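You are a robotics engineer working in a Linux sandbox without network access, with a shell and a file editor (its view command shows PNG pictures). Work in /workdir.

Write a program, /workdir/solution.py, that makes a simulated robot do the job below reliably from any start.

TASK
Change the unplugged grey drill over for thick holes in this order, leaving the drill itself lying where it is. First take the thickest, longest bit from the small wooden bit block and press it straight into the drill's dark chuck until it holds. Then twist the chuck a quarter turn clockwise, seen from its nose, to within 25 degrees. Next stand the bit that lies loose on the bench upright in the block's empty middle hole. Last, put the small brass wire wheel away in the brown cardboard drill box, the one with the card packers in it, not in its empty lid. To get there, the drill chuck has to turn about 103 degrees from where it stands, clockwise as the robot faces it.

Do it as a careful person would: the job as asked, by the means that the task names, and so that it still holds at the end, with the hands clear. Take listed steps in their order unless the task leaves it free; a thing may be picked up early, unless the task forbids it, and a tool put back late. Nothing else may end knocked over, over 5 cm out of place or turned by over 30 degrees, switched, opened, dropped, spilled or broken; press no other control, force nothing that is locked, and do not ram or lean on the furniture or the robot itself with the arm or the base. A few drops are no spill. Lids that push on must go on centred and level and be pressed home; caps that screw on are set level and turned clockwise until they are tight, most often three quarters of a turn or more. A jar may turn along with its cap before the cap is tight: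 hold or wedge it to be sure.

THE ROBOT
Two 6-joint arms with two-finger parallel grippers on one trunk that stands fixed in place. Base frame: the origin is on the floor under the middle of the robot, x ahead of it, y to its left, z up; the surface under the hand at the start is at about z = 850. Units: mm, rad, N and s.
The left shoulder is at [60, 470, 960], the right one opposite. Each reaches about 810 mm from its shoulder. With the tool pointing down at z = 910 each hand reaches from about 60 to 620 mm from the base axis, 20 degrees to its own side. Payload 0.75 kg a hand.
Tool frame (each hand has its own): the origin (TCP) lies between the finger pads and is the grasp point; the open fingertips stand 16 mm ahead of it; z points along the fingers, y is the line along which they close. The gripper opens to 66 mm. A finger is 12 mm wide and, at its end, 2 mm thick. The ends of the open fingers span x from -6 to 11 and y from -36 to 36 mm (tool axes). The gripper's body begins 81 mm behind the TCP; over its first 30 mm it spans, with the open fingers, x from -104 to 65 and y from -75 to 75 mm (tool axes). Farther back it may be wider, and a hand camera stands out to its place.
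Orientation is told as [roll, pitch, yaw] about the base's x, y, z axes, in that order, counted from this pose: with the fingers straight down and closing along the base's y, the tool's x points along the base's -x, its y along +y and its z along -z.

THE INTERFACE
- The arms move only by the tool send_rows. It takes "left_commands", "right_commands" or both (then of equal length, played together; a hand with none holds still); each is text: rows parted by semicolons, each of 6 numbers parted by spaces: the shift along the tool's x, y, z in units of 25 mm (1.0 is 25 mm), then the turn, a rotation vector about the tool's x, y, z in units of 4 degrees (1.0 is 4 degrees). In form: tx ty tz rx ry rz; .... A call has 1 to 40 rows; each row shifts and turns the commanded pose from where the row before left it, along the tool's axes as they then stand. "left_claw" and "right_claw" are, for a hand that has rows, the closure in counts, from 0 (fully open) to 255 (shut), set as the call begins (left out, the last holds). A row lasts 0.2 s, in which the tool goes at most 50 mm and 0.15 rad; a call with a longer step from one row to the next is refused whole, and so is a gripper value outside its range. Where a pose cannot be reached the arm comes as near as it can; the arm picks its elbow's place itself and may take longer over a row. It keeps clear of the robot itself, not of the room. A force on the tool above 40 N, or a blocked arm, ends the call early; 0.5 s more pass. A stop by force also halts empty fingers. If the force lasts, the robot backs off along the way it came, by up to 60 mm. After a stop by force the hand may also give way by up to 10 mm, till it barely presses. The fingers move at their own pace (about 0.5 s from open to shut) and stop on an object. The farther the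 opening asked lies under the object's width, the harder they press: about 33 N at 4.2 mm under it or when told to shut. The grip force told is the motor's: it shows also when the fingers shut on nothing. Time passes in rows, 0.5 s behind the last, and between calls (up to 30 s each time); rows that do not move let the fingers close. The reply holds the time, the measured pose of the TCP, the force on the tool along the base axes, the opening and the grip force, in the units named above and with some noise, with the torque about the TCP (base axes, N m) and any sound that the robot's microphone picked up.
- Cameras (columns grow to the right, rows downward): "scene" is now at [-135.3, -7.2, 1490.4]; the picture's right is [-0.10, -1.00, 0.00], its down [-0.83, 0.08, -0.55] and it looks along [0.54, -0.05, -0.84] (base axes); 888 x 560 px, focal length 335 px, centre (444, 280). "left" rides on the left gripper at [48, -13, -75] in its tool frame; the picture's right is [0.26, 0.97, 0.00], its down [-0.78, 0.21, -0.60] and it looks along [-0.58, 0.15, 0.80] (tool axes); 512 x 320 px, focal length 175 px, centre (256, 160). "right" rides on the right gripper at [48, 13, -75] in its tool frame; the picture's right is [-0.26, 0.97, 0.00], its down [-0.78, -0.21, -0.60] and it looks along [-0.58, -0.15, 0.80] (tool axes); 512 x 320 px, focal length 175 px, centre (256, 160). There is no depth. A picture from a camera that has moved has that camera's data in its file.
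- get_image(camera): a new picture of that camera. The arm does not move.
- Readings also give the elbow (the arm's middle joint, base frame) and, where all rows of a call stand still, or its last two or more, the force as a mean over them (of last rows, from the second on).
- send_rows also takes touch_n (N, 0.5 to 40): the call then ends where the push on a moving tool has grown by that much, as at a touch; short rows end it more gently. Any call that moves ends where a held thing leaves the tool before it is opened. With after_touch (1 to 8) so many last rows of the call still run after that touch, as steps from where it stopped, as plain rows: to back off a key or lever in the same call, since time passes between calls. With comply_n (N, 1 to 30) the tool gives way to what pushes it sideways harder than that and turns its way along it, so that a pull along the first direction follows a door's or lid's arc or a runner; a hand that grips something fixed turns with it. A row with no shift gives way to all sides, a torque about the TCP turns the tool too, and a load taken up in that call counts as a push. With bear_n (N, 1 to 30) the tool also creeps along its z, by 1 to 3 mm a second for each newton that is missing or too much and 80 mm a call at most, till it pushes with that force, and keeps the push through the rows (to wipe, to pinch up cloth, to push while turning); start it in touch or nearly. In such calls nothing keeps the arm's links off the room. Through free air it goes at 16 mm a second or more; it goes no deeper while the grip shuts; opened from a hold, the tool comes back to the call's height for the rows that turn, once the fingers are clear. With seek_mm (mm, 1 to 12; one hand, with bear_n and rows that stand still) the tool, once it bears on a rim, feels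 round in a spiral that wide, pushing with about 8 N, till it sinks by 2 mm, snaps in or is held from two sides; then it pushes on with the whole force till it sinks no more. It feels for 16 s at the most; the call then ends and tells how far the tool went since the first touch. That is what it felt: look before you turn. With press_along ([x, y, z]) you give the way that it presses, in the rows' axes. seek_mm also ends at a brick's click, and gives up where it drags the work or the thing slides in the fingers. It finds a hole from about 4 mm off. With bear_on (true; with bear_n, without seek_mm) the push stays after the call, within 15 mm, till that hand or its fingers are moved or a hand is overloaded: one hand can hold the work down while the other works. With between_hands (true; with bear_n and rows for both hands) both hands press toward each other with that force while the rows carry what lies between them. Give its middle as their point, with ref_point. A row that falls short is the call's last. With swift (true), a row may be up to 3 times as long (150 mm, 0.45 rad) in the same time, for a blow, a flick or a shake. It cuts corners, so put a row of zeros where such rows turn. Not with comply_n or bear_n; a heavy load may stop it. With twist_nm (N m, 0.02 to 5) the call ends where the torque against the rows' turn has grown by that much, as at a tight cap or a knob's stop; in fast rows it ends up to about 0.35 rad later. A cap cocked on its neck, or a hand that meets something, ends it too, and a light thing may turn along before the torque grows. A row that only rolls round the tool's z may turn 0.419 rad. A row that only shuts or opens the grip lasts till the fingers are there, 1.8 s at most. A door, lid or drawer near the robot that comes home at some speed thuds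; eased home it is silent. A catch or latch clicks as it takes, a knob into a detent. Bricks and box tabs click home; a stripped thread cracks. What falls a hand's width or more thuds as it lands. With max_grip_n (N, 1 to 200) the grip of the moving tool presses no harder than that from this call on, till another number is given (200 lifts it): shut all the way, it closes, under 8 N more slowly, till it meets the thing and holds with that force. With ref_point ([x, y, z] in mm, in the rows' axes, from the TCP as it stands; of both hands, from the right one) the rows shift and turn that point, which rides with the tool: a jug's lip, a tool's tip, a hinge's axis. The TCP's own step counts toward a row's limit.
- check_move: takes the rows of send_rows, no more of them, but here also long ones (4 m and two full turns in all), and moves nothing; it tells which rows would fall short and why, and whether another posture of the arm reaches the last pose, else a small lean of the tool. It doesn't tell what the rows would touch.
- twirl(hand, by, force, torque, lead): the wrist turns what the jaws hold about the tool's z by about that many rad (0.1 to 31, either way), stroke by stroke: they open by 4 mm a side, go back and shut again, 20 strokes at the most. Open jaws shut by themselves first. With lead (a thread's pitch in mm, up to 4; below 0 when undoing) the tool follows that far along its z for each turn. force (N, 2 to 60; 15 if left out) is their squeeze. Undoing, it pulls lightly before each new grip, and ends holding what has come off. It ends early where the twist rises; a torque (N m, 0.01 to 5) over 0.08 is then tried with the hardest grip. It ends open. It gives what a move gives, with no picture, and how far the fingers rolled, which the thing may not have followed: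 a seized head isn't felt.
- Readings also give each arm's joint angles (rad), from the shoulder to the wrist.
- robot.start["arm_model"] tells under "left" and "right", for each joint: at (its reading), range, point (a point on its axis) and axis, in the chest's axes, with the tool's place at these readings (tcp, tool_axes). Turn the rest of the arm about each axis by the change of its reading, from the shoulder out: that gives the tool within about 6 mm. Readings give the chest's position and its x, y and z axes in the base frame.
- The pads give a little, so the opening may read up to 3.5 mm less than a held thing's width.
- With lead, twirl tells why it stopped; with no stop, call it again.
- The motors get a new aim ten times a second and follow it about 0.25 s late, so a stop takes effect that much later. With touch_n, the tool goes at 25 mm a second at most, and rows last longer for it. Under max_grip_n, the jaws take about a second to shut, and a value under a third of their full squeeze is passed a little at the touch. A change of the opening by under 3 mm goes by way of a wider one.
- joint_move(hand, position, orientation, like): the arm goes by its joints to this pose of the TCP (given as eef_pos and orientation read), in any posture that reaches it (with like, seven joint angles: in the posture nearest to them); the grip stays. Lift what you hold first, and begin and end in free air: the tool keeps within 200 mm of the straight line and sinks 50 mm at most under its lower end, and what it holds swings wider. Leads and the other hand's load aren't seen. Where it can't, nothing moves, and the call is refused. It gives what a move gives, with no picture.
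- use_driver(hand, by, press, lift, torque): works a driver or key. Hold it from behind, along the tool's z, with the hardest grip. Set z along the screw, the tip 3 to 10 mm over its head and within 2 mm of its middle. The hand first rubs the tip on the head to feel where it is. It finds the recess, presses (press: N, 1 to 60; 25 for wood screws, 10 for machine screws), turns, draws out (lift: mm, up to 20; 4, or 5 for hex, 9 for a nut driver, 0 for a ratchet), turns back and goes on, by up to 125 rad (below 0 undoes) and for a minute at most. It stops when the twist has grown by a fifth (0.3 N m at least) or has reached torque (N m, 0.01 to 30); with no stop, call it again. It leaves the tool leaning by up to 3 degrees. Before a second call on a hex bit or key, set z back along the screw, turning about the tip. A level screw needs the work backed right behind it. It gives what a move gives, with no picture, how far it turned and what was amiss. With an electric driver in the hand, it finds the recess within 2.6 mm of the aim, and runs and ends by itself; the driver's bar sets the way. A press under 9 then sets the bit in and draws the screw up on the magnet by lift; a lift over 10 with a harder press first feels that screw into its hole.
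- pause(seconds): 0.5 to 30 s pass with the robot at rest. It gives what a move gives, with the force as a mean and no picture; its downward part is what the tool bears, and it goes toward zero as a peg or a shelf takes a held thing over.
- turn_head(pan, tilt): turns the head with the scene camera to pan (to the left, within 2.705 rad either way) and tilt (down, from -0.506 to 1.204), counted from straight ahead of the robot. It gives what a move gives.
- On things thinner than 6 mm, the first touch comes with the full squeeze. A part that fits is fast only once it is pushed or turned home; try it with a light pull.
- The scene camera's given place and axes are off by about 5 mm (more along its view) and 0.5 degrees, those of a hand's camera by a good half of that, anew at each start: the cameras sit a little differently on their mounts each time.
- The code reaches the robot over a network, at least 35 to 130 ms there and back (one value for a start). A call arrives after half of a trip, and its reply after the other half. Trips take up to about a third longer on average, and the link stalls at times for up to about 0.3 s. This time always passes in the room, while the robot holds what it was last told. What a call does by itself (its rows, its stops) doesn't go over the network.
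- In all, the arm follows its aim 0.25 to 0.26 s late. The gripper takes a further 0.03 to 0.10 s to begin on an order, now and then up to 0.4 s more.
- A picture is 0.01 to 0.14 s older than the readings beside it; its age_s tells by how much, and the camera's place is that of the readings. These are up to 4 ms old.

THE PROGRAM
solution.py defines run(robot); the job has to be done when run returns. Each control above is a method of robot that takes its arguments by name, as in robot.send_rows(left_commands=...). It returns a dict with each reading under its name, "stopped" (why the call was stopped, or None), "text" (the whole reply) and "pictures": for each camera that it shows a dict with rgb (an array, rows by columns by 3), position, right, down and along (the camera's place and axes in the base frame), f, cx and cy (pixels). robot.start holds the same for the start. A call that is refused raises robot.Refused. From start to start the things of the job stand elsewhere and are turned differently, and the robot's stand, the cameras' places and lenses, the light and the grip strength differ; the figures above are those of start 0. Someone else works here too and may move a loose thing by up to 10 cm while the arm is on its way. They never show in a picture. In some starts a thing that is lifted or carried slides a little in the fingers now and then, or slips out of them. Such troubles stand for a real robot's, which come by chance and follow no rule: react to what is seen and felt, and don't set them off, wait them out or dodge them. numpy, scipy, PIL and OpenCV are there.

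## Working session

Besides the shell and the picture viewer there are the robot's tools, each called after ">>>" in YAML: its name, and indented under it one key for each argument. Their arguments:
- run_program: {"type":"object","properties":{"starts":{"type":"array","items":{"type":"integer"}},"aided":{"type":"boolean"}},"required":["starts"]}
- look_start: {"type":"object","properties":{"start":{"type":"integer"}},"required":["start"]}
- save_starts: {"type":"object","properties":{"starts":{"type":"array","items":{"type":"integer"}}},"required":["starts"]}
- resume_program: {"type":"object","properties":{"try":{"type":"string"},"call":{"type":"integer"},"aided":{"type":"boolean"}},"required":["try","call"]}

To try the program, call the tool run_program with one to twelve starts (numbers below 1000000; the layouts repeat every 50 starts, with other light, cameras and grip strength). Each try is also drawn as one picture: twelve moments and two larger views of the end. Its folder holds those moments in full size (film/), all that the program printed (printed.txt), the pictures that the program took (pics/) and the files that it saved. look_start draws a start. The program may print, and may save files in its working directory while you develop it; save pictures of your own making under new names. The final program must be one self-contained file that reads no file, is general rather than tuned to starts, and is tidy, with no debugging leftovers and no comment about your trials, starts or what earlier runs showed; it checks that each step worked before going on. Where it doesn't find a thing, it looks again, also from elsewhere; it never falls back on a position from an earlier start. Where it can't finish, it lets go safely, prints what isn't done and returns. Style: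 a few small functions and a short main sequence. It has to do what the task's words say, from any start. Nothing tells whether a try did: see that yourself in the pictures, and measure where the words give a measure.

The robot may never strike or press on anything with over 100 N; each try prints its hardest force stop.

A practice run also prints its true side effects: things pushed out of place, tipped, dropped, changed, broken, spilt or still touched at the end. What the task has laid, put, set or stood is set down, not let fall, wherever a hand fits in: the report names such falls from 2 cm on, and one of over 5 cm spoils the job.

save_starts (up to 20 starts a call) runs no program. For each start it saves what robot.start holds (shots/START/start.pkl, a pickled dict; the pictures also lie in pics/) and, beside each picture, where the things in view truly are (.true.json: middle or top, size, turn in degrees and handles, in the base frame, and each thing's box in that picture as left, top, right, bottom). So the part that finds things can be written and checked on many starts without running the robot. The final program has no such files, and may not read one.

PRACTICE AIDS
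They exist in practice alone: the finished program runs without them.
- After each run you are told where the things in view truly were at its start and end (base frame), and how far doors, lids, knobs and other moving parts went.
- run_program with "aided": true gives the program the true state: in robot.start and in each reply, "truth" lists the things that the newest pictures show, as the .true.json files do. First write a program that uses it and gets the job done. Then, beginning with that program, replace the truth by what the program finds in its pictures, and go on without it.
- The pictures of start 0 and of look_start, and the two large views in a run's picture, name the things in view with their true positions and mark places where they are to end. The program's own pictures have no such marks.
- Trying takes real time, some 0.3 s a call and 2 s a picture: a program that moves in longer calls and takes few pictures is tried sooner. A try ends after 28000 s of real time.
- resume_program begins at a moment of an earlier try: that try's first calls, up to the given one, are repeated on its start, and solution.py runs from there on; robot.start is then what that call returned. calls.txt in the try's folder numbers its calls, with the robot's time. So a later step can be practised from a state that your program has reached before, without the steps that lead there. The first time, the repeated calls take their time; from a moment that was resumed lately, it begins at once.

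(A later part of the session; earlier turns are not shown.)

View /workdir/view/a.png

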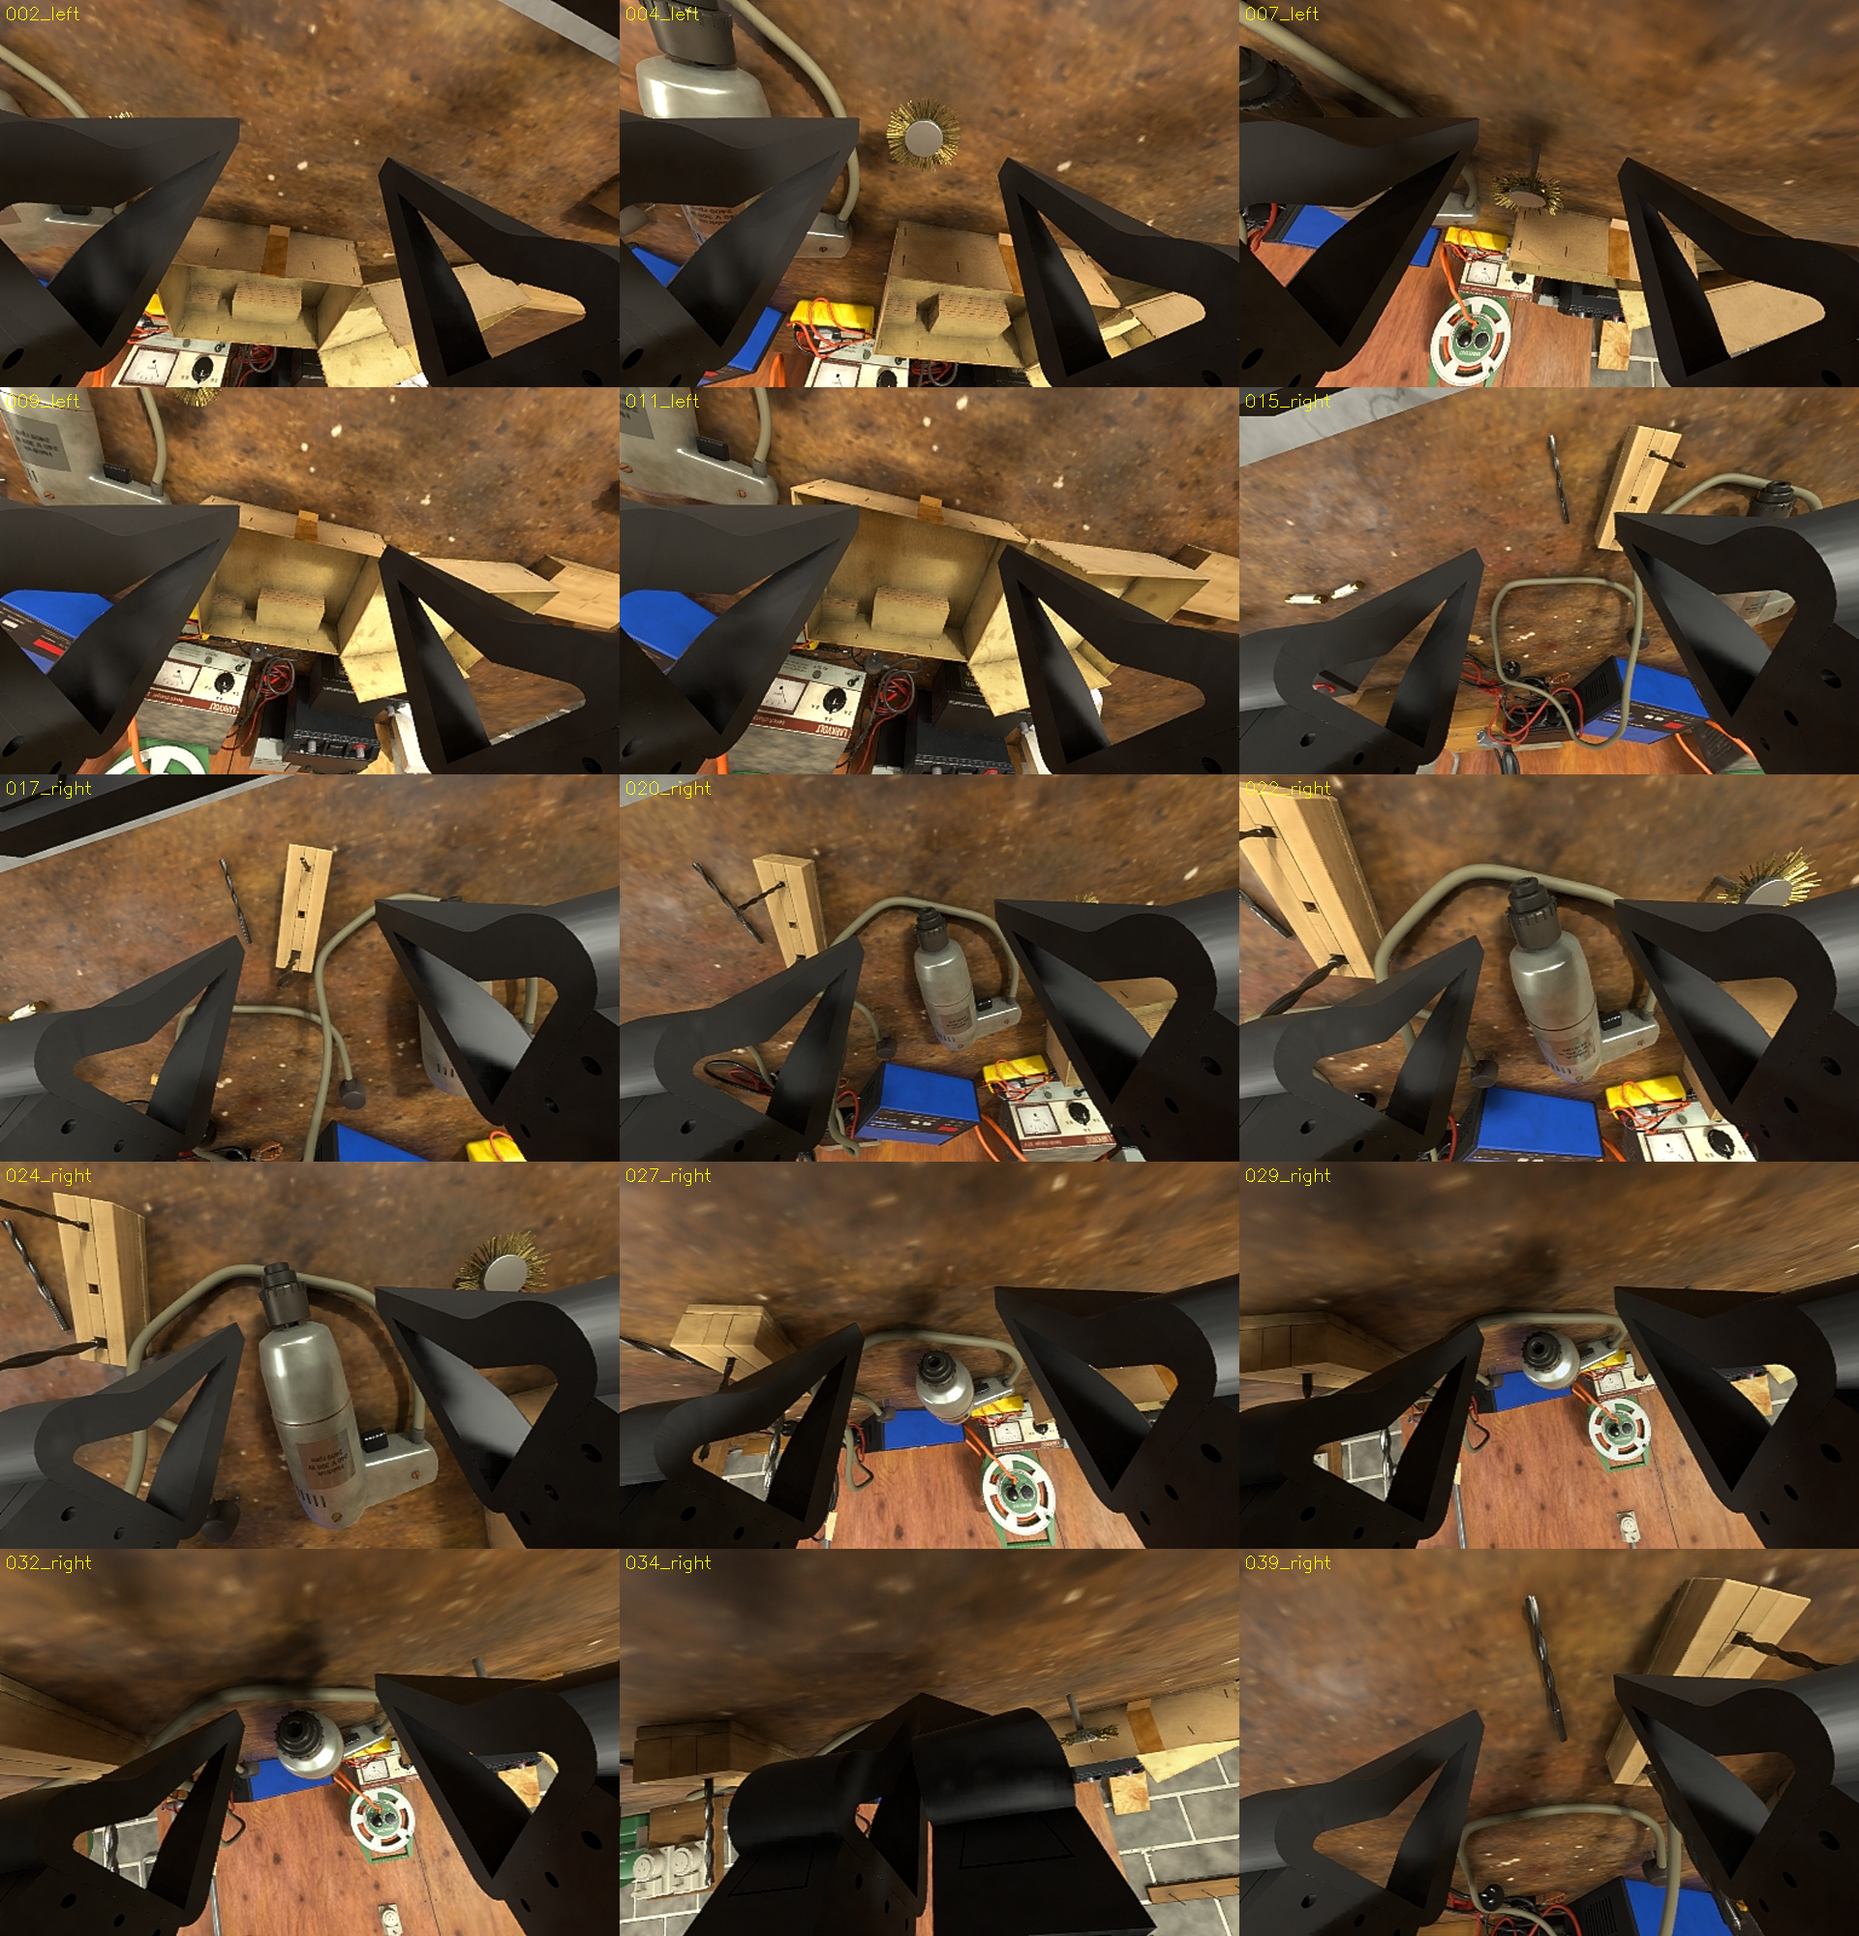

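```bash
cd /workdir; mkdir -p lib; cat > lib/kin.py <<'E'
import numpy as np, cv2
from scipy.spatial.transform import Rotation as Rot
R0=np.diag([-1.,1,-1])
J6=[0,1,3,4,5,6]
def ori(rpy): return Rot.from_euler('xyz',rpy).as_matrix()@R0
def orid(*e): return ori(np.radians(e))
def rpy(R): return Rot.from_matrix(R@R0.T).as_euler('xyz')
def rot(v): return cv2.Rodrigues(np.asarray(v,float))[0]
def rvec(R): return Rot.from_matrix(R).as_rotvec()
def unit(v): v=np.asarray(v,float); return v/np.linalg.norm(v)
class Chain:
    def __init__(s,start,h):
        m=start['arm_model'][h]
        o=np.round(start['chest position'])
        s.at=np.array(m['at'])[J6]; s.range=np.array(m['range'])[J6]
        s.pt=np.array(m['point'])[J6]+o
        ax=np.array(m['axis'])[J6]; s.ax=ax/np.linalg.norm(ax,axis=1)[:,None]
        s.tcp=np.array(m['tcp'])+o
        s.R=Rot.from_matrix(np.array(m['tool_axes']).T).as_matrix()
    def fk(s,q,full=False):
        R=np.eye(3);t=np.zeros(3);A=[];P=[]
        for a,p,d in zip(s.ax,s.pt,q-s.at):
            A.append(R@a);P.append(R@p+t)
            r=rot(a*d);t=t+R@(p-r@p);R=R@r
        p=R@s.tcp+t
        if full: return p,R@s.R,np.array(A),np.array(P)
        return p,R@s.R
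    def jac(s,q):
        p,R,A,P=s.fk(q,True)
        return p,R,np.vstack([np.cross(A,p-P).T,A.T])
    def ik(s,p,R,q):
        q=np.array(q,float);W=np.array([1,1,1,200,200,200.])
        for i in range(60):
            pp,RR,J=s.jac(q)
            e=np.r_[p-pp,rvec(R@RR.T)]*W
            if np.abs(e).max()<1e-3:break
            J=J*W[:,None]
            d=np.linalg.solve(J.T@J+1*np.eye(6),J.T@e)
            q+=d*min(1,0.4/np.abs(d).max())
        return q,np.abs(e).max()
E
cat > tools/t1.py <<'E'
import sys,pickle;sys.path.insert(0,'lib')
from kin import *
np.set_printoptions(precision=3,suppress=True,linewidth=200)
st=pickle.load(open('shots/1/start.pkl','rb'))
L=pickle.load(open('runs/004_start1/log.pkl','rb'))
c=Chain(st,'right')
for r in L:
    if 'right_eef_pos' in r:
        q=np.array(r['right_joint angles'])[J6]
        p,R=c.fk(q)
        print(q,p-r['right_eef_pos'],rvec(R.T@ori(r['right_orientation'])))
print(L[1]['truth'][:2], L[1]['taken'])
for s in range(0,50,5):
    st=pickle.load(open(f'shots/{s}/start.pkl','rb'))
    o=[]
    for h in ('left','right'):
        P=st['pictures'][h];R=ori(st[h+'_orientation'])
        o+=[R.T@(P['position']-st[h+'_eef_pos']),R.T@P['along'],P['f']]
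    P=st['pictures']['scene']
    print(s,*o,P['position'],P['f'],st['head pan, tilt'],st['left_eef_pos'],st['right_eef_pos'])
E
python3 tools/t1.py
```

```text
[ 0.852 -0.063  1.328  0.002  1.883  0.85 ] [0.304 0.028 0.089] [-0.001 -0.    -0.   ]
[ 0.852 -0.063  1.328  0.002  1.883  0.85 ] [ 0.304  0.028 -0.011] [ 0.001 -0.    -0.   ]
[ 0.853 -0.063  1.328  0.002  1.885  0.85 ] [-0.104 -0.059 -0.008] [-0.    -0.001  0.001]
[ 0.853 -0.063  1.328  0.002  1.885  0.85 ] [-0.104 -0.159 -0.108] [-0.    -0.001  0.001]
[ 0.853 -0.063  1.328  0.002  1.885  0.85 ] [-0.104 -0.159 -0.108] [-0.    -0.001 -0.001]
[ 0.853 -0.063  1.328  0.002  1.885  0.85 ] [-0.004 -0.159 -0.108] [-0.    -0.001 -0.001]
[ 0.611 -0.187  1.887  0.005  1.459  0.611] [-0.462  0.176 -0.193] [ 0.    -0.     0.001]
[0.639 0.311 1.349 0.211 1.758 0.649] [-0.274  0.105  0.279] [-0.001  0.     0.   ]
[0.974 0.435 1.126 0.    1.588 0.972] [-0.069  0.075 -0.175] [-0.001  0.    -0.001]
[0.901 0.571 1.122 0.    1.445 0.897] [-0.253  0.712  0.065] [0.001 0.001 0.001]
[0.761 1.094 0.239 0.344 2.135 0.901] [-0.516  0.028  0.32 ] [-0.    -0.002  0.002]
[ 1.251  0.354  1.712 -0.592  1.028  1.545] [ 0.567  0.092 -0.151] [0.001 0.002 0.001]
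[ 1.321  0.394  1.808 -0.974  0.976  1.918] [ 0.304  0.232 -0.004] [-0. -0. -0.]
[ 1.248  0.421  1.777 -0.984  0.935  1.862] [-0.399 -0.315 -0.871] [-0.    -0.001  0.001]
[ 1.344  0.417  1.822 -0.981  0.981  1.943] [0.38  0.329 0.183] [ 0.001  0.    -0.   ]
[ 1.136  0.302  1.361 -0.012  1.494  1.134] [-0.094  0.052 -0.466] [-0.002 -0.     0.   ]
[ 0.606 -0.15   1.922  0.     1.384  0.604] [-0.275  0.106 -0.318] [ 0.001 -0.    -0.001]
[ 0.62  -0.026  2.149  0.     1.007  0.618] [-0.411  0.113 -0.53 ] [-0.    -0.002 -0.001]
[{'name': 'drill chuck nose', 'centre': [367.0, -70.0, 883.0], 'size': [25.0, 25.0, 14.0], 'yaw': 90.0, 'tilt': 90, 'foot_top_z': [867.0, 899.0]}, {'name': 'drill chuck', 'centre': [387.0, -71.0, 883.0], 'moves': 'turns', 'axis': [-1.0, 0.01, 0.0], 'pivot': [390.0, -71.0, 883.0], 'now': 1.0, 'shut_open': [0.0, 360.0]}] 
0 [ 48.395 -12.054 -74.287] [-0.576  0.153  0.803] 174.9 [ 48.429  12.323 -75.425] [-0.576 -0.154  0.803] 174.9 [-135.3   -7.2 1490.4] 335.2 [-0.099, 0.991] [282.6, 67.1, 1108.2] [312.1, -279.0, 1110.2]
5 [ 47.293 -12.778 -74.216] [-0.576  0.152  0.804] 174.9 [ 49.077  13.071 -75.404] [-0.576 -0.152  0.803] 174.9 [-126.8    4.7 1501. ] 438.1 [0.058, 0.853] [272.6, 99.3, 1109.2] [264.5, -119.6, 1109.1]
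10 [ 48.892 -13.406 -74.326] [-0.576  0.153  0.803] 174.9 [ 47.75   13.069 -75.202] [-0.576 -0.154  0.803] 174.9 [-120.5  -15.7 1514.4] 347.8 [-0.18, 0.695] [286.2, 49.5, 1108.0] [296.9, -294.3, 1142.6]
15 [ 48.887 -13.661 -73.6  ] [-0.576  0.156  0.802] 174.9 [ 48.115  13.075 -75.329] [-0.578 -0.15   0.802] 174.9 [-125.3    1.2 1503. ] 417.1 [0.014, 0.827] [315.2, 162.4, 1109.2] [265.7, -116.3, 1109.4]
20 [ 49.169 -13.21  -74.224] [-0.578  0.152  0.802] 174.9 [ 47.85   13.266 -75.556] [-0.577 -0.154  0.802] 174.9 [-134.5   15.6 1492.6] 375.3 [0.213, 0.96] [282.4, 66.6, 1108.3] [273.7, -225.5, 1149.7]
25 [ 49.12  -12.285 -74.198] [-0.578  0.15   0.802] 174.9 [ 48.104  12.267 -75.553] [-0.577 -0.155  0.802] 174.9 [-134.9   -7.8 1490.8] 351.9 [-0.11, 0.986] [273.7, 97.9, 1109.0] [266.3, -113.7, 1109.9]
30 [ 48.521 -13.596 -74.519] [-0.578  0.152  0.802] 174.9 [ 48.183  13.421 -75.737] [-0.577 -0.155  0.802] 174.9 [-135.7  -22.  1493.3] 343.3 [-0.3, 0.953] [396.9, 470.4, 1104.3] [349.6, -297.8, 1109.9]
35 [ 49.093 -11.91  -74.006] [-0.576  0.153  0.803] 174.9 [ 48.051  12.022 -75.415] [-0.575 -0.152  0.804] 174.9 [-126.2   -1.2 1501.6] 407.8 [-0.016, 0.845] [280.3, 75.5, 1108.8] [262.3, -123.9, 1109.4]
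40 [ 47.371 -11.983 -74.3  ] [-0.576  0.152  0.803] 174.9 [ 48.652  12.417 -75.572] [-0.576 -0.153  0.803] 174.9 [-116.8  -10.1 1521.2] 351.7 [-0.112, 0.618] [265.6, 117.7, 1109.4] [305.6, -179.3, 1109.4]
45 [ 49.146 -12.306 -74.408] [-0.577  0.154  0.802] 174.9 [ 47.78   12.474 -75.411] [-0.577 -0.153  0.802] 174.9 [-127.3   20.  1503.7] 395.2 [0.244, 0.819] [284.5, 58.5, 1108.6] [385.4, -354.3, 1110.0]
```

```bash
cd /workdir; cat > lib/dev0.py <<'E'
from kin import *
import pickle,time
np.set_printoptions(precision=2,suppress=True,linewidth=200)
LOG=[]
class Arm:
    def __init__(s,robot,h):
        s.r=robot;s.h=h;s.c=Chain(robot.start,h)
        s.q=s.c.at.copy();s.qc=s.q.copy();s.p,s.R=s.c.fk(s.q);s.last=robot.start
    def play(s,qs,still=2,claw=None,**k):
        rr=[];p,R=s.c.fk(s.qc)
        for q in qs:
            p1,R1=s.c.fk(q)
            rr.append(' '.join('%.6f'%x for x in [*(R.T@(p1-p)/25),*np.degrees(rvec(R.T@R1))/4]));p,R=p1,R1
        rr+=['0 0 0 0 0 0']*still
        for i in range(0,len(rr),40):
            a={s.h+'_commands':';'.join(rr[i:i+40])}
            if claw is not None:a[s.h+'_claw']=claw
            r=s.r.send_rows(**a,**k)
        if len(qs):s.qc=np.array(qs[-1])
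        s.read(r);return r
    def read(s,r):
        s.last=r;s.p=np.array(r[s.h+'_eef_pos']);s.R=ori(r[s.h+'_orientation'])
        s.q=s.c.ik(s.p,s.R,np.array(r[s.h+'_joint angles'])[J6])[0]
        LOG.append(dict(kind='move',h=s.h,qc=s.qc.copy(),q=s.q.copy(),r={k:v for k,v in r.items() if k!='pictures'}))
        print(s.h,r['time'],s.p,'err mrad',(s.q-s.qc)*1000,r[s.h+'_force'],r['stopped'])
    def goq(s,q,**k):
        for n in range(1,200):
            qs=[s.qc+(q-s.qc)*i/n for i in range(n+1)]
            P=[s.c.fk(x) for x in qs]
            if all(np.linalg.norm(a[0]-b[0])<40 and np.linalg.norm(rvec(a[1].T@b[1]))<.14 for a,b in zip(P,P[1:])):break
        return s.play(qs[1:],**k)
    def pic(s):
        r=s.r.get_image(camera=s.h);LOG.append(dict(kind='pic',h=s.h,q=s.q.copy(),qc=s.qc.copy(),p=s.p,R=s.R,pic=r['pictures'][s.h],truth=r.get('truth')));return r['pictures'][s.h]
E
cat > solution.py <<'E'
import sys;sys.path.insert(0,'/workdir/lib')
from dev0 import *
def run(robot):
    t0=time.time()
    LOG.append(dict(kind='start',r=robot.start))
    L,Rr=Arm(robot,'left'),Arm(robot,'right')
    L.goq(L.c.ik(np.array([250,450,1100.]),orid(0,0,0),L.q)[0])
    Rr.goq(Rr.c.ik(np.array([250,-450,1100.]),orid(0,0,0),Rr.q)[0])
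    LOG.append(dict(kind='scene',pic=robot.get_image(camera='scene')['pictures']['scene']))
    rng=np.random.default_rng(0)
    n=0
    while n<36:
        p=np.array([rng.uniform(220,420),rng.uniform(-420,50),rng.uniform(1010,1060)])
        yaw=n/35*220-20+rng.uniform(-20,20)
        R=rot([0,0,np.radians(yaw)])@orid(rng.uniform(-25,25),rng.uniform(-15,50),0)
        q,e=Rr.c.ik(p,R,Rr.qc)
        if e>.1 or (q<Rr.c.range[:,0]+.1).any() or (q>Rr.c.range[:,1]-.1).any() or q[4]<0.3: continue
        cam=p+R@[48,13,-75];a=R@[-.3,-.1,.9];hit=cam+a*(850-cam[2])/a[2]
        if hit[0]<280: continue
        Rr.goq(q);Rr.pic();n+=1
    print(time.time()-t0)
    q0=Rr.c.ik(np.array([300,-150,1020.]),orid(0,30,150),Rr.qc)[0]
    Rr.goq(q0)
    for t in (1,2,4,8): Rr.read(robot.pause(seconds=t))
    Rr.pic()
    for d in [1]*6+[-1]*10:
        Rr.goq(Rr.qc+d*0.005);Rr.pic()
    pickle.dump(LOG,open('log.pkl','wb'))
    print(time.time()-t0)
E
```

```text
(no output)
```

>>> run_program:
  starts: [1,2]
  aided: true

```text
start 1: the program ran to its end; ended at 127 s after 113 calls; force stops 0; side effects: none; picture: runs/005_start1/film.png
truly, at the start (base frame, mm): drill chuck nose middle [367.0, -70.0, 883.0], turned 90.0 degrees; drill chuck middle [387.0, -71.0, 883.0], turned to 1.0 degrees (shut 0.0, open 360.0); medium drill bit middle [316.0, -280.0, 853.0], turned -90.0 degrees; bit block slot top [343.0, -209.0, 857.0], turned -23.0 degrees; wire wheel middle [403.0, 71.0, 874.0], turned -71.0 degrees; cardboard drill box top [619.0, 210.0, 853.0], turned -85.0 degrees; thin drill bit middle [304.0, -193.0, 899.0], turned -23.0 degrees; thick drill bit middle [382.0, -225.0, 911.0], turned -23.0 degrees; drill bit block middle [343.0,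 -209.0, 865.0], turned -23.0 degrees; electric drill middle [494.0, -37.0, 877.0], turned 0.0 degrees; drill trigger middle [525.0, -24.0, 874.0], slid to -0.0 (shut 0.0, open 7.0); grey drill cord middle [541.0, -265.0, 896.0]; drill plug middle [584.0, -200.0, 871.0], turned -90.0 degrees; cardboard drill box middle [619.0, 210.0, 887.0], turned -85.0 degrees
truly, at the end (base frame, mm): drill chuck nose middle [367.0, -70.0, 883.0], turned 90.0 degrees; drill chuck middle [387.0, -71.0, 883.0], turned to 1.0 degrees (shut 0.0, open 360.0); medium drill bit middle [316.0, -280.0, 853.0], turned -90.0 degrees; bit block slot top [343.0, -209.0, 857.0], turned -23.0 degrees; wire wheel middle [403.0, 71.0, 874.0], turned -71.0 degrees; cardboard drill box top [619.0, 210.0, 853.0], turned -85.0 degrees; thin drill bit middle [304.0, -193.0, 899.0], turned -23.0 degrees; thick drill bit middle [382.0, -225.0, 911.0], turned -23.0 degrees; drill bit block middle [343.0, -209.0, 865.0], turned -23.0 degrees; electric drill middle [494.0, -37.0, 877.0], turned 0.0 degrees; drill trigger middle [525.0, -24.0, 874.0], slid to -0.0 (shut 0.0, open 7.0); grey drill cord middle [541.0, -265.0, 896.0]; timber batten middle [300.0, 720.0, 870.0], turned -88.0 degrees; cardboard box lid middle [598.0, 465.0, 926.0], turned -85.0 degrees; marked pine block middle [490.0, 700.0, 867.0], turned -86.0 degrees
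truly, parts that move: drill chuck turns from 0 (shut) to 360 (open) degrees: 1 at the start, 1 to 1 on the way, 1 at the end; drill trigger slides from 0 (shut) to 7 (open) mm: -0 at the start, -0 to -0 on the way, -0 at the end; rate key slides from 0 (shut) to 2 (open) mm: -0 at the start, -0 to -0 on the way, -0 at the end
  -1.99  17.57   0.01 -14.29] [10.9, 6.3, 2.7] None
right 85.5 [ 362.7 -118.6 1040.2] err mrad [-0.94 -8.98 14.01 -3.1  -8.28  3.95] [-7.5, -12.9, -5.9] None
right 87.7 [ 298.4   44.3 1057.8] err mrad [  0.47 -14.65  22.71  -1.38  -5.27   2.11] [-5.5, -25.1, -9.5] None
141.14680314064026
right 90.1 [ 300.6 -148.4 1011.7] err mrad [ 1.45 22.85 -1.03 -2.92  0.02 -5.72] [6.2, 16.1, 2.1] None
right 91.7 [ 300.6 -148.7 1011.7] err mrad [ 1.16 21.95  0.22 -2.97 -0.42 -5.79] [5.2, 14.8, 2.7] None
right 94.2 [ 300.5 -149.1 1011.8] err mrad [ 1.02 20.55  1.8  -3.   -0.65 -5.82] [4.3, 13.2, 1.3] None
right 98.8 [ 300.5 -149.5 1012.2] err mrad [ 0.68 18.44  3.32 -3.16 -1.28 -4.67] [4.5, 10.1, -0.8] None
right 107.3 [ 300.4 -149.8 1013.1] err mrad [-0.12 15.27  3.89 -1.52 -1.78 -5.12] [3.4, 7.6, -0.6] None
right 108.5 [ 299.4 -149.6 1012.9] err mrad [-2.79 10.4  -0.66 -5.88 -5.16  0.76] [2.0, 4.4, -2.0] None
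right 109.7 [ 296.6 -149.9 1012.7] err mrad [-3.27  4.33 -4.43 -6.29 -3.33 -3.33] [3.3, 5.0, 1.1] None
right 111.0 [ 292.4 -151.7 1009.6] err mrad [-3.85 -0.9  -0.32 -2.2  -1.54 -1.11] [-0.4, -3.7, -1.7] None
right 112.2 [ 288.9 -151.5 1009.1] err mrad [-1.34 -6.03 -3.6  -4.25  0.36 -2.56] [0.0, -3.5, 0.5] None
right 113.4 [ 285.9 -152.5 1006.2] err mrad [ -1.15 -11.41   1.76  -6.59  -4.73  -2.82] [1.8, 3.1, 4.7] None
right 114.6 [ 282.  -153.3 1002. ] err mrad [-1.94 -8.54 -0.89 -1.11  0.96 -3.01] [0.1, -4.0, 2.1] None
right 115.8 [ 282.  -153.1 1001.9] err mrad [ 3.34 -3.84  4.78  3.64  4.28  3.29] [-3.7, -6.0, -1.2] None
right 117.0 [ 284.6 -152.4 1002.5] err mrad [4.85 2.12 7.17 3.52 3.52 2.43] [-2.1, -1.0, -0.7] None
right 118.2 [ 287.9 -152.7 1003.1] err mrad [ 3.11  6.99 10.73  4.66  2.75  3.84] [-4.2, -4.1, -4.9] None
right 119.4 [ 291.  -151.6 1006.1] err mrad [ 7.44 12.23  8.6  -3.17  6.62  3.93] [-3.1, -3.2, -5.6] None
right 120.6 [ 294.1 -151.1 1007.7] err mrad [ 5.26 17.11  7.34  1.93  7.38  4.68] [-1.7, -1.2, -6.9] None
right 121.8 [ 298.1 -149.7 1009. ] err mrad [ 4.19 21.5   9.07  1.42 -0.47  4.82] [1.2, 6.4, -2.8] None
right 123.0 [ 300.7 -149.7 1012.3] err mrad [ 4.97 23.35  8.09  1.93  4.14  2.15] [0.6, 4.4, -5.5] None
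right 124.2 [ 304.1 -149.1 1015.5] err mrad [ 4.17 26.45  5.36  2.98  5.7   3.78] [-0.2, 1.4, -6.6] None
right 125.4 [ 306.9 -148.9 1019.6] err mrad [ 4.21 24.13  6.78  4.35  4.08 -0.61] [1.6, 5.7, -4.1] None
right 126.7 [ 310.7 -149.6 1023.5] err mrad [ 2.07 24.04  6.97  3.51  5.5  -0.17] [-0.1, 5.3, -3.8] None
198.7185869216919

start 2: the program ran to its end; ended at 133 s after 113 calls; force stops 0; side effects: none; picture: runs/005_start2/film.png
truly, at the start (base frame, mm): drill chuck nose middle [367.0, -19.0, 883.0], turned 89.0 degrees; drill chuck middle [387.0, -19.0, 883.0], turned to 1.2 degrees (shut 0.0, open 360.0); medium drill bit middle [316.0, -230.0, 853.0], turned -90.0 degrees; bit block slot top [370.0, -375.0, 857.0], turned 172.0 degrees; wire wheel middle [249.0, 142.0, 874.0], turned 158.0 degrees; cardboard drill box top [619.0, 260.0, 853.0], turned -85.0 degrees; thick drill bit middle [328.0, -369.0, 911.0], turned 172.0 degrees; thin drill bit middle [412.0, -381.0, 899.0], turned 172.0 degrees; drill bit block middle [370.0, -375.0, 865.0], turned 172.0 degrees; electric drill middle [494.0, 14.0, 877.0], turned -1.0 degrees; grey drill cord middle [541.0, -216.0, 896.0]; drill trigger middle [525.0, 26.0, 874.0], slid to -0.0 (shut 0.0, open 7.0); drill plug middle [584.0, -150.0, 871.0], turned -90.0 degrees; wood chip middle [543.0, -445.0, 852.0], turned -120.0 degrees
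truly, at the end (base frame, mm): drill chuck nose middle [367.0, -19.0, 883.0], turned 89.0 degrees; drill chuck middle [387.0, -19.0, 883.0], turned to 1.2 degrees (shut 0.0, open 360.0); medium drill bit middle [316.0, -230.0, 853.0], turned -90.0 degrees; bit block slot top [370.0, -375.0, 857.0], turned 172.0 degrees; wire wheel middle [249.0, 142.0, 874.0], turned 158.0 degrees; cardboard drill box top [619.0, 260.0, 853.0], turned -85.0 degrees; thick drill bit middle [328.0, -369.0, 911.0], turned 172.0 degrees; grey drill cord middle [541.0, -216.0, 896.0]; electric drill middle [494.0, 14.0, 877.0], turned -1.0 degrees; drill bit block middle [370.0, -375.0, 865.0], turned 172.0 degrees; drill trigger middle [525.0, 26.0, 874.0], slid to -0.0 (shut 0.0, open 7.0); drill plug middle [584.0, -150.0, 871.0], turned -90.0 degrees; timber batten middle [300.0, 770.0, 870.0], turned -88.0 degrees; cardboard box lid middle [598.0, 515.0, 926.0], turned -85.0 degrees; marked pine block middle [490.0, 750.0, 867.0], turned -86.0 degrees
truly, parts that move: drill chuck turns from 0 (shut) to 360 (open) degrees: 1.2 at the start, 1.2 to 1.2 on the way, 1.2 at the end; drill trigger slides from 0 (shut) to 7 (open) mm: -0 at the start, -0 to -0 on the way, -0 at the end; inner bench outlet switch turns from 0 (shut) to 48 (open) degrees: 0 at the start, 0 to 0 on the way, 0 at the end; blue charger black clamp lever turns from 0 (shut) to 28 (open) degrees: -0 at the start, -0 to -0 on the way, -0 at the end; start key slides from 0 (shut) to 2 (open) mm: -0 at the start, -0 to -0 on the way, -0 at the end
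.72 -25.09] [10.9, 6.6, 3.4] None
right 89.5 [ 360.6 -119.9 1042.1] err mrad [  3.43 -17.3   18.95  -8.84  -4.18  11.12] [-7.9, -12.5, -5.9] None
right 91.8 [ 297.7   40.8 1056.9] err mrad [  0.43 -61.62 114.67   1.64 -46.74  25.25] [-7.0, -27.8, -9.8] None
142.01000928878784
right 94.3 [ 302.1 -151.  1015.3] err mrad [-4.61 15.53 -3.23 -2.77  6.76 -9.66] [6.0, 16.0, 2.4] None
right 95.9 [ 302.  -151.2 1015.3] err mrad [-4.45 13.51 -0.48 -3.17  4.25 -9.13] [6.0, 13.8, 1.3] None
right 98.5 [ 302.  -151.5 1015.5] err mrad [-4.73 12.48  0.25 -3.19  4.36 -9.52] [4.8, 11.5, 0.8] None
right 103.1 [ 301.9 -151.8 1015.7] err mrad [-4.81 11.33  1.14 -3.15  4.56 -8.  ] [4.0, 10.3, 0.9] None
right 111.7 [ 301.5 -152.3 1016.5] err mrad [-5.14  7.59  2.82 -1.4   4.32 -8.64] [3.0, 7.7, -0.8] None
right 113.0 [ 299.7 -152.6 1014.9] err mrad [-7.28  1.49  4.11 -3.93 -2.21 -8.86] [4.9, 9.7, 3.8] None
right 114.3 [ 296.7 -151.2 1014.1] err mrad [-3.99 -3.15  1.31 -8.21 -6.37 -3.76] [3.5, 6.2, 2.8] None
right 115.6 [ 291.5 -151.8 1013.4] err mrad [-1.06 -8.27 -2.99 -3.51  3.38 -0.83] [-1.6, -4.2, 0.9] None
right 116.9 [ 288.6 -151.5 1011.3] err mrad [ -0.15 -12.43  -2.56  -5.29  -1.26  -0.57] [1.1, 1.0, 4.3] None
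right 118.2 [ 286.5 -152.2 1007.9] err mrad [ -3.7  -11.56  -4.99  -3.47  -0.69  -1.78] [2.1, -0.9, 3.2] None
right 119.5 [ 282.8 -153.2 1003.5] err mrad [ -1.36 -13.71   1.91  -6.56  -4.67   2.21] [0.1, -2.6, 1.5] None
right 120.8 [ 283.3 -153.6 1003.4] err mrad [ 1.95 -7.98  6.33 -1.38  1.36  5.8 ] [-2.6, -5.1, 0.4] None
right 122.1 [ 285.3 -153.1 1004.2] err mrad [ 4.67 -2.75  9.21 -1.27  2.42  2.37] [-5.6, -9.1, -3.9] None
right 123.4 [ 288.9 -152.3 1006.6] err mrad [1.6  2.23 4.97 3.55 4.32 2.76] [-5.4, -7.6, -3.4] None
right 124.7 [ 292.9 -151.1 1009.2] err mrad [ 2.4   7.07  3.38 -1.35  3.05  0.21] [-3.6, -7.2, -4.4] None
right 126.0 [ 295.1 -151.4 1009.9] err mrad [ 3.38 12.77  5.95  0.06  6.75  5.62] [-1.9, -1.9, -3.7] None
right 127.3 [ 298.5 -150.4 1011. ] err mrad [ 1.39 17.47  6.75  4.14  2.08  0.65] [-2.2, -0.8, -5.7] None
right 128.6 [ 301.6 -149.6 1014.8] err mrad [ 4.08 20.49  4.11 -0.6   5.63  4.28] [-1.1, -1.3, -4.4] None
right 130.0 [ 305.3 -148.5 1017.3] err mrad [ 2.9  23.59  3.49  0.54  1.5   0.56] [1.6, 5.9, -4.2] None
right 131.3 [ 307.7 -149.  1020.1] err mrad [ 4.82 25.32  5.55 -1.51  5.58  2.2 ] [-0.1, 2.4, -5.9] None
right 132.6 [ 309.5 -148.4 1024.4] err mrad [ 6.54 24.44  3.78  2.61  8.43  5.76] [0.0, 1.6, -6.7] None
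198.5391697883606
```

```bash
cd /workdir; ls runs
```

```text
004_start1
005_start1
005_start2
```

```bash
cd /workdir; cat > tools/ba0.py <<'E'
import sys,pickle;sys.path.insert(0,'lib')
from kin import *
from scipy.optimize import least_squares
from scipy.sparse import lil_matrix
np.set_printoptions(precision=2,suppress=True,linewidth=200)
run=sys.argv[1]
L=pickle.load(open(f'runs/{run}/log.pkl','rb'))
st=L[0]['r']
pics=[l for l in L if l['kind'] in('scene','pic')]
def pose(P): return np.array(P['position']),Rot.from_matrix(np.array([P['right'],P['down'],P['along']]).T).as_matrix()
def K(P): return np.array([[P['f'],0,P['cx']-.5],[0,P['f'],P['cy']-.5],[0,0,1]])
S=np.array([l['pic']['rgb'] for l in pics[1:37]]).astype(float)
fing=((S[...,0]-S[...,2]).mean(0)<15).astype(np.uint8)
fing=cv2.dilate(fing,np.ones((7,7)))
cv2.imwrite('view/fing.png',S.mean(0)[...,::-1])
X0,Y0,W,H=150,-750,560,1200
sift=cv2.SIFT_create(contrastThreshold=0.01)
F=[]
for l in pics:
    P=l['pic'];c,R=pose(P)
    Hm=K(P)@R.T@np.array([[1,0,X0-c[0]],[0,1,Y0-c[1]],[0,0,850-c[2]]])
    g=cv2.warpPerspective(P['rgb'],Hm,(W,H),flags=cv2.INTER_CUBIC|cv2.WARP_INVERSE_MAP)
    m=(1-fing) if l['kind']=='pic' else np.ones(P['rgb'].shape[:2],np.uint8)
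    m=cv2.warpPerspective(m,Hm,(W,H),flags=cv2.INTER_NEAREST|cv2.WARP_INVERSE_MAP)
    yy,xx=np.mgrid[:H,:W];m[(Hm[2,0]*xx+Hm[2,1]*yy+Hm[2,2])<=0]=0
    m=cv2.erode(m,np.ones((9,9)))
    gg=cv2.cvtColor(g,cv2.COLOR_RGB2GRAY)
    kp,de=sift.detectAndCompute(gg,m)
    xy=np.array([k.pt for k in kp]);uv=cv2.perspectiveTransform(xy[None],Hm)[0]
    F.append((xy,uv,de,np.array([k.size for k in kp])));l['ortho']=g*m[...,None]
print([len(f[0]) for f in F])
cv2.imwrite('view/a.png',np.hstack([pics[i]['ortho'] for i in (0,3,20)])[...,::-1])
bf=cv2.BFMatcher();M=[]
for i in range(len(F)):
    for j in range(i):
        if j>=37 and i-j>1: continue
        mm=[a for a,b in bf.knnMatch(F[i][2],F[j][2],k=2) if a.distance<.8*b.distance]
        a=np.array([m.queryIdx for m in mm],int);b=np.array([m.trainIdx for m in mm],int)
        ok=np.linalg.norm(F[i][0][a]-F[j][0][b],axis=1)<90;a,b=a[ok],b[ok]
        if len(a)<15:continue
        _,inl=cv2.findHomography(F[i][0][a],F[j][0][b],cv2.RANSAC,1.5);inl=inl[:,0]>0
        if inl.sum()<15:continue
        k=np.random.permutation(np.nonzero(inl)[0])[:60]
        M.append((i,j,F[i][1][a[k]],F[j][1][b[k]]))
print(len(M),sum(len(m[2]) for m in M))
I=np.concatenate([[m[0]]*len(m[2]) for m in M]);Jx=np.concatenate([[m[1]]*len(m[2]) for m in M])
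def rays(i,uv): return np.c_[uv,np.ones(len(uv))]@np.linalg.inv(K(pics[i]['pic'])).T
A=np.vstack([rays(m[0],m[2]) for m in M]);B=np.vstack([rays(m[1],m[3]) for m in M])
C0=np.array([pose(l['pic'])[0] for l in pics]);RR0=np.array([pose(l['pic'])[1] for l in pics]);fs=np.array([l['pic']['f'] for l in pics])
n=len(pics)
def unpack(x):
    x=x[:6*n].reshape(n,6);return C0+x[:,:3],Rot.from_rotvec(x[:,3:]/200).as_matrix()@RR0
def res(x):
    C,R=unpack(x)
    def hit(I,A):
        A=A.copy();A[:,:2]*=(1+(I>0)*(x[-1]*(A[:,0]**2+A[:,1]**2)+x[-2])/100)[:,None]
        d=np.einsum('nij,nj->ni',R[I],A);t=(850-C[I,2])/d[:,2];return C[I,:2]+d[:,:2]*t[:,None],t/fs[I]
    a,sa=hit(I,A);b,sb=hit(Jx,B)
    return np.r_[((a-b)/np.hypot(sa,sb)[:,None]).ravel(),x[:6]/5,x[6:]/1000]
Sp=lil_matrix((2*len(I)+6*n+2,6*n+2))
for k in range(len(I)):
    Sp[2*k:2*k+2,6*I[k]:6*I[k]+6]=1;Sp[2*k:2*k+2,6*Jx[k]:6*Jx[k]+6]=1
Sp[:2*len(I),-2:]=1
for k in range(6*n+2):Sp[2*len(I)+k,k]=1
from scipy.optimize._numdiff import approx_derivative
x=np.zeros(6*n+2);Sp=Sp.tocsr()
for it in range(14):
    r=res(x);w=1/np.sqrt(1+(r/(0.5 if it>4 else 20))**2);w[2*len(I):]=1
    Jm=approx_derivative(res,x,method='2-point',abs_step=1e-4,sparsity=Sp).multiply(w[:,None]).tocsr()
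    x-=np.linalg.solve((Jm.T@Jm).toarray(),Jm.T@(r*w))
print('med res',np.median(np.abs(res(x))),'f,k1',x[-2:])
C,R=unpack(x)
for i in range(n):
    if i<8 or i>36: print(i,C[i]-C0[i],np.degrees(rvec(R[i]@RR0[i].T)),(I==i).sum()+(Jx==i).sum())
pickle.dump((C,R,C0,RR0),open(f'runs/{run}/ba.pkl','wb'))
E
time python3 tools/ba0.py 005_start1; python3 tools/ba0.py 005_start2 | head -8
```

```text
[12131, 2473, 3325, 3749, 4287, 3337, 4047, 3434, 3430, 3432, 3213, 3135, 4161, 3443, 2950, 3745, 3027, 3171, 4018, 3192, 3406, 2424, 3456, 3498, 2204, 2345, 4263, 3549, 3233, 3080, 3046, 2716, 2173, 2179, 3837, 2764, 3354, 2757, 2802, 2922, 2670, 2473, 2402, 2295, 2384, 2419, 2405, 2465, 2601, 2746, 2973, 2831, 3098, 3302]
1297 76958
med res 0.07670028561974632 f,k1 [-0.07 -0.01]
0 [ 0.01 -0.02  0.01] [-0.22 -0.2   0.21] 3180
1 [ 1.45  9.11 -4.6 ] [-0.61 -2.66  0.29] 3180
2 [-2.54 15.33  2.82] [ 1.42 -2.34  1.86] 3166
3 [ 3.47  8.24 -2.6 ] [-0.84 -2.57  0.84] 2839
4 [-0.06 14.05 -3.92] [ 0.87 -2.42  0.93] 3167
5 [ 1.22 14.02 -1.09] [ 0.82 -2.45  1.68] 3180
6 [ 0.12 14.44 -4.07] [ 1.16 -2.    1.83] 3040
7 [-4.86 15.63  2.65] [ 1.96 -1.96  1.84] 3034
37 [-7.6  18.1   0.71] [ 1.28 -1.61  2.86] 2280
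38 [-7.14 18.09  0.62] [ 1.28 -1.59  2.87] 2340
39 [-7.22 18.1   0.44] [ 1.39 -1.56  2.85] 2340
40 [-7.32 17.93  0.29] [ 1.34 -1.52  2.84] 2340
41 [-7.36 18.09  0.34] [ 1.35 -1.5   2.85] 2340
42 [-7.65 17.96  0.08] [ 1.38 -1.49  2.86] 2334
43 [-7.43 18.06 -0.1 ] [ 1.41 -1.44  2.83] 2322
44 [-7.43 17.98 -0.05] [ 1.4  -1.46  2.83] 2322
45 [-7.44 17.88  0.27] [ 1.38 -1.51  2.86] 2318
46 [-7.26 17.73  0.15] [ 1.35 -1.53  2.86] 2328
47 [-7.58 17.91  0.42] [ 1.34 -1.52  2.87] 2339
48 [-7.7  18.12  0.5 ] [ 1.32 -1.58  2.85] 2340
49 [-7.45 17.97  0.58] [ 1.3  -1.58  2.88] 2340
50 [-7.62 18.09  0.96] [ 1.27 -1.62  2.87] 2340
51 [-7.41 18.14  0.83] [ 1.25 -1.65  2.86] 2340
52 [-7.6  18.17  0.85] [ 1.24 -1.68  2.86] 2340
53 [-7.42 18.16  0.84] [ 1.19 -1.7   2.87] 2280
[12083, 2572, 4051, 4176, 5935, 3928, 5214, 4376, 4270, 4455, 4192, 3656, 5376, 4050, 3517, 4579, 3781, 3400, 4785, 3553, 4430, 3099, 4701, 5043, 2775, 2991, 5732, 5177, 4255, 3822, 4062, 3559, 2530, 2506, 4569, 3631, 3998, 3642, 3640, 3642, 3524, 3369, 3161, 2909, 2985, 3033, 3223, 3376, 3455, 3470, 3719, 3984, 4029, 4087]
1300 77813
med res 0.07103086734201773 f,k1 [-0.07 -0.01]
0 [ 0.   -0.01  0.  ] [-0.02  0.14  0.17] 3180
1 [-3.06  4.39 -8.93] [-4.03 -0.06  2.09] 3180
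2 [ 0.18  5.6  -3.57] [-2.4  -3.12  0.8 ] 3180
3 [ 0.95  2.92 -5.27] [-4.12  0.38  1.09] 3057
4 [-0.04  7.   -4.91] [-3.94 -2.11  0.5 ] 3180[ WARN:0@0.463] global loadsave.cpp:1063 imwrite_ Unsupported depth image for selected encoder is fallbacked to CV_8U.

real	2m4.746s
user	3m26.063s
sys	0m1.857s
[ WARN:0@0.269] global loadsave.cpp:1063 imwrite_ Unsupported depth image for selected encoder is fallbacked to CV_8U.
```

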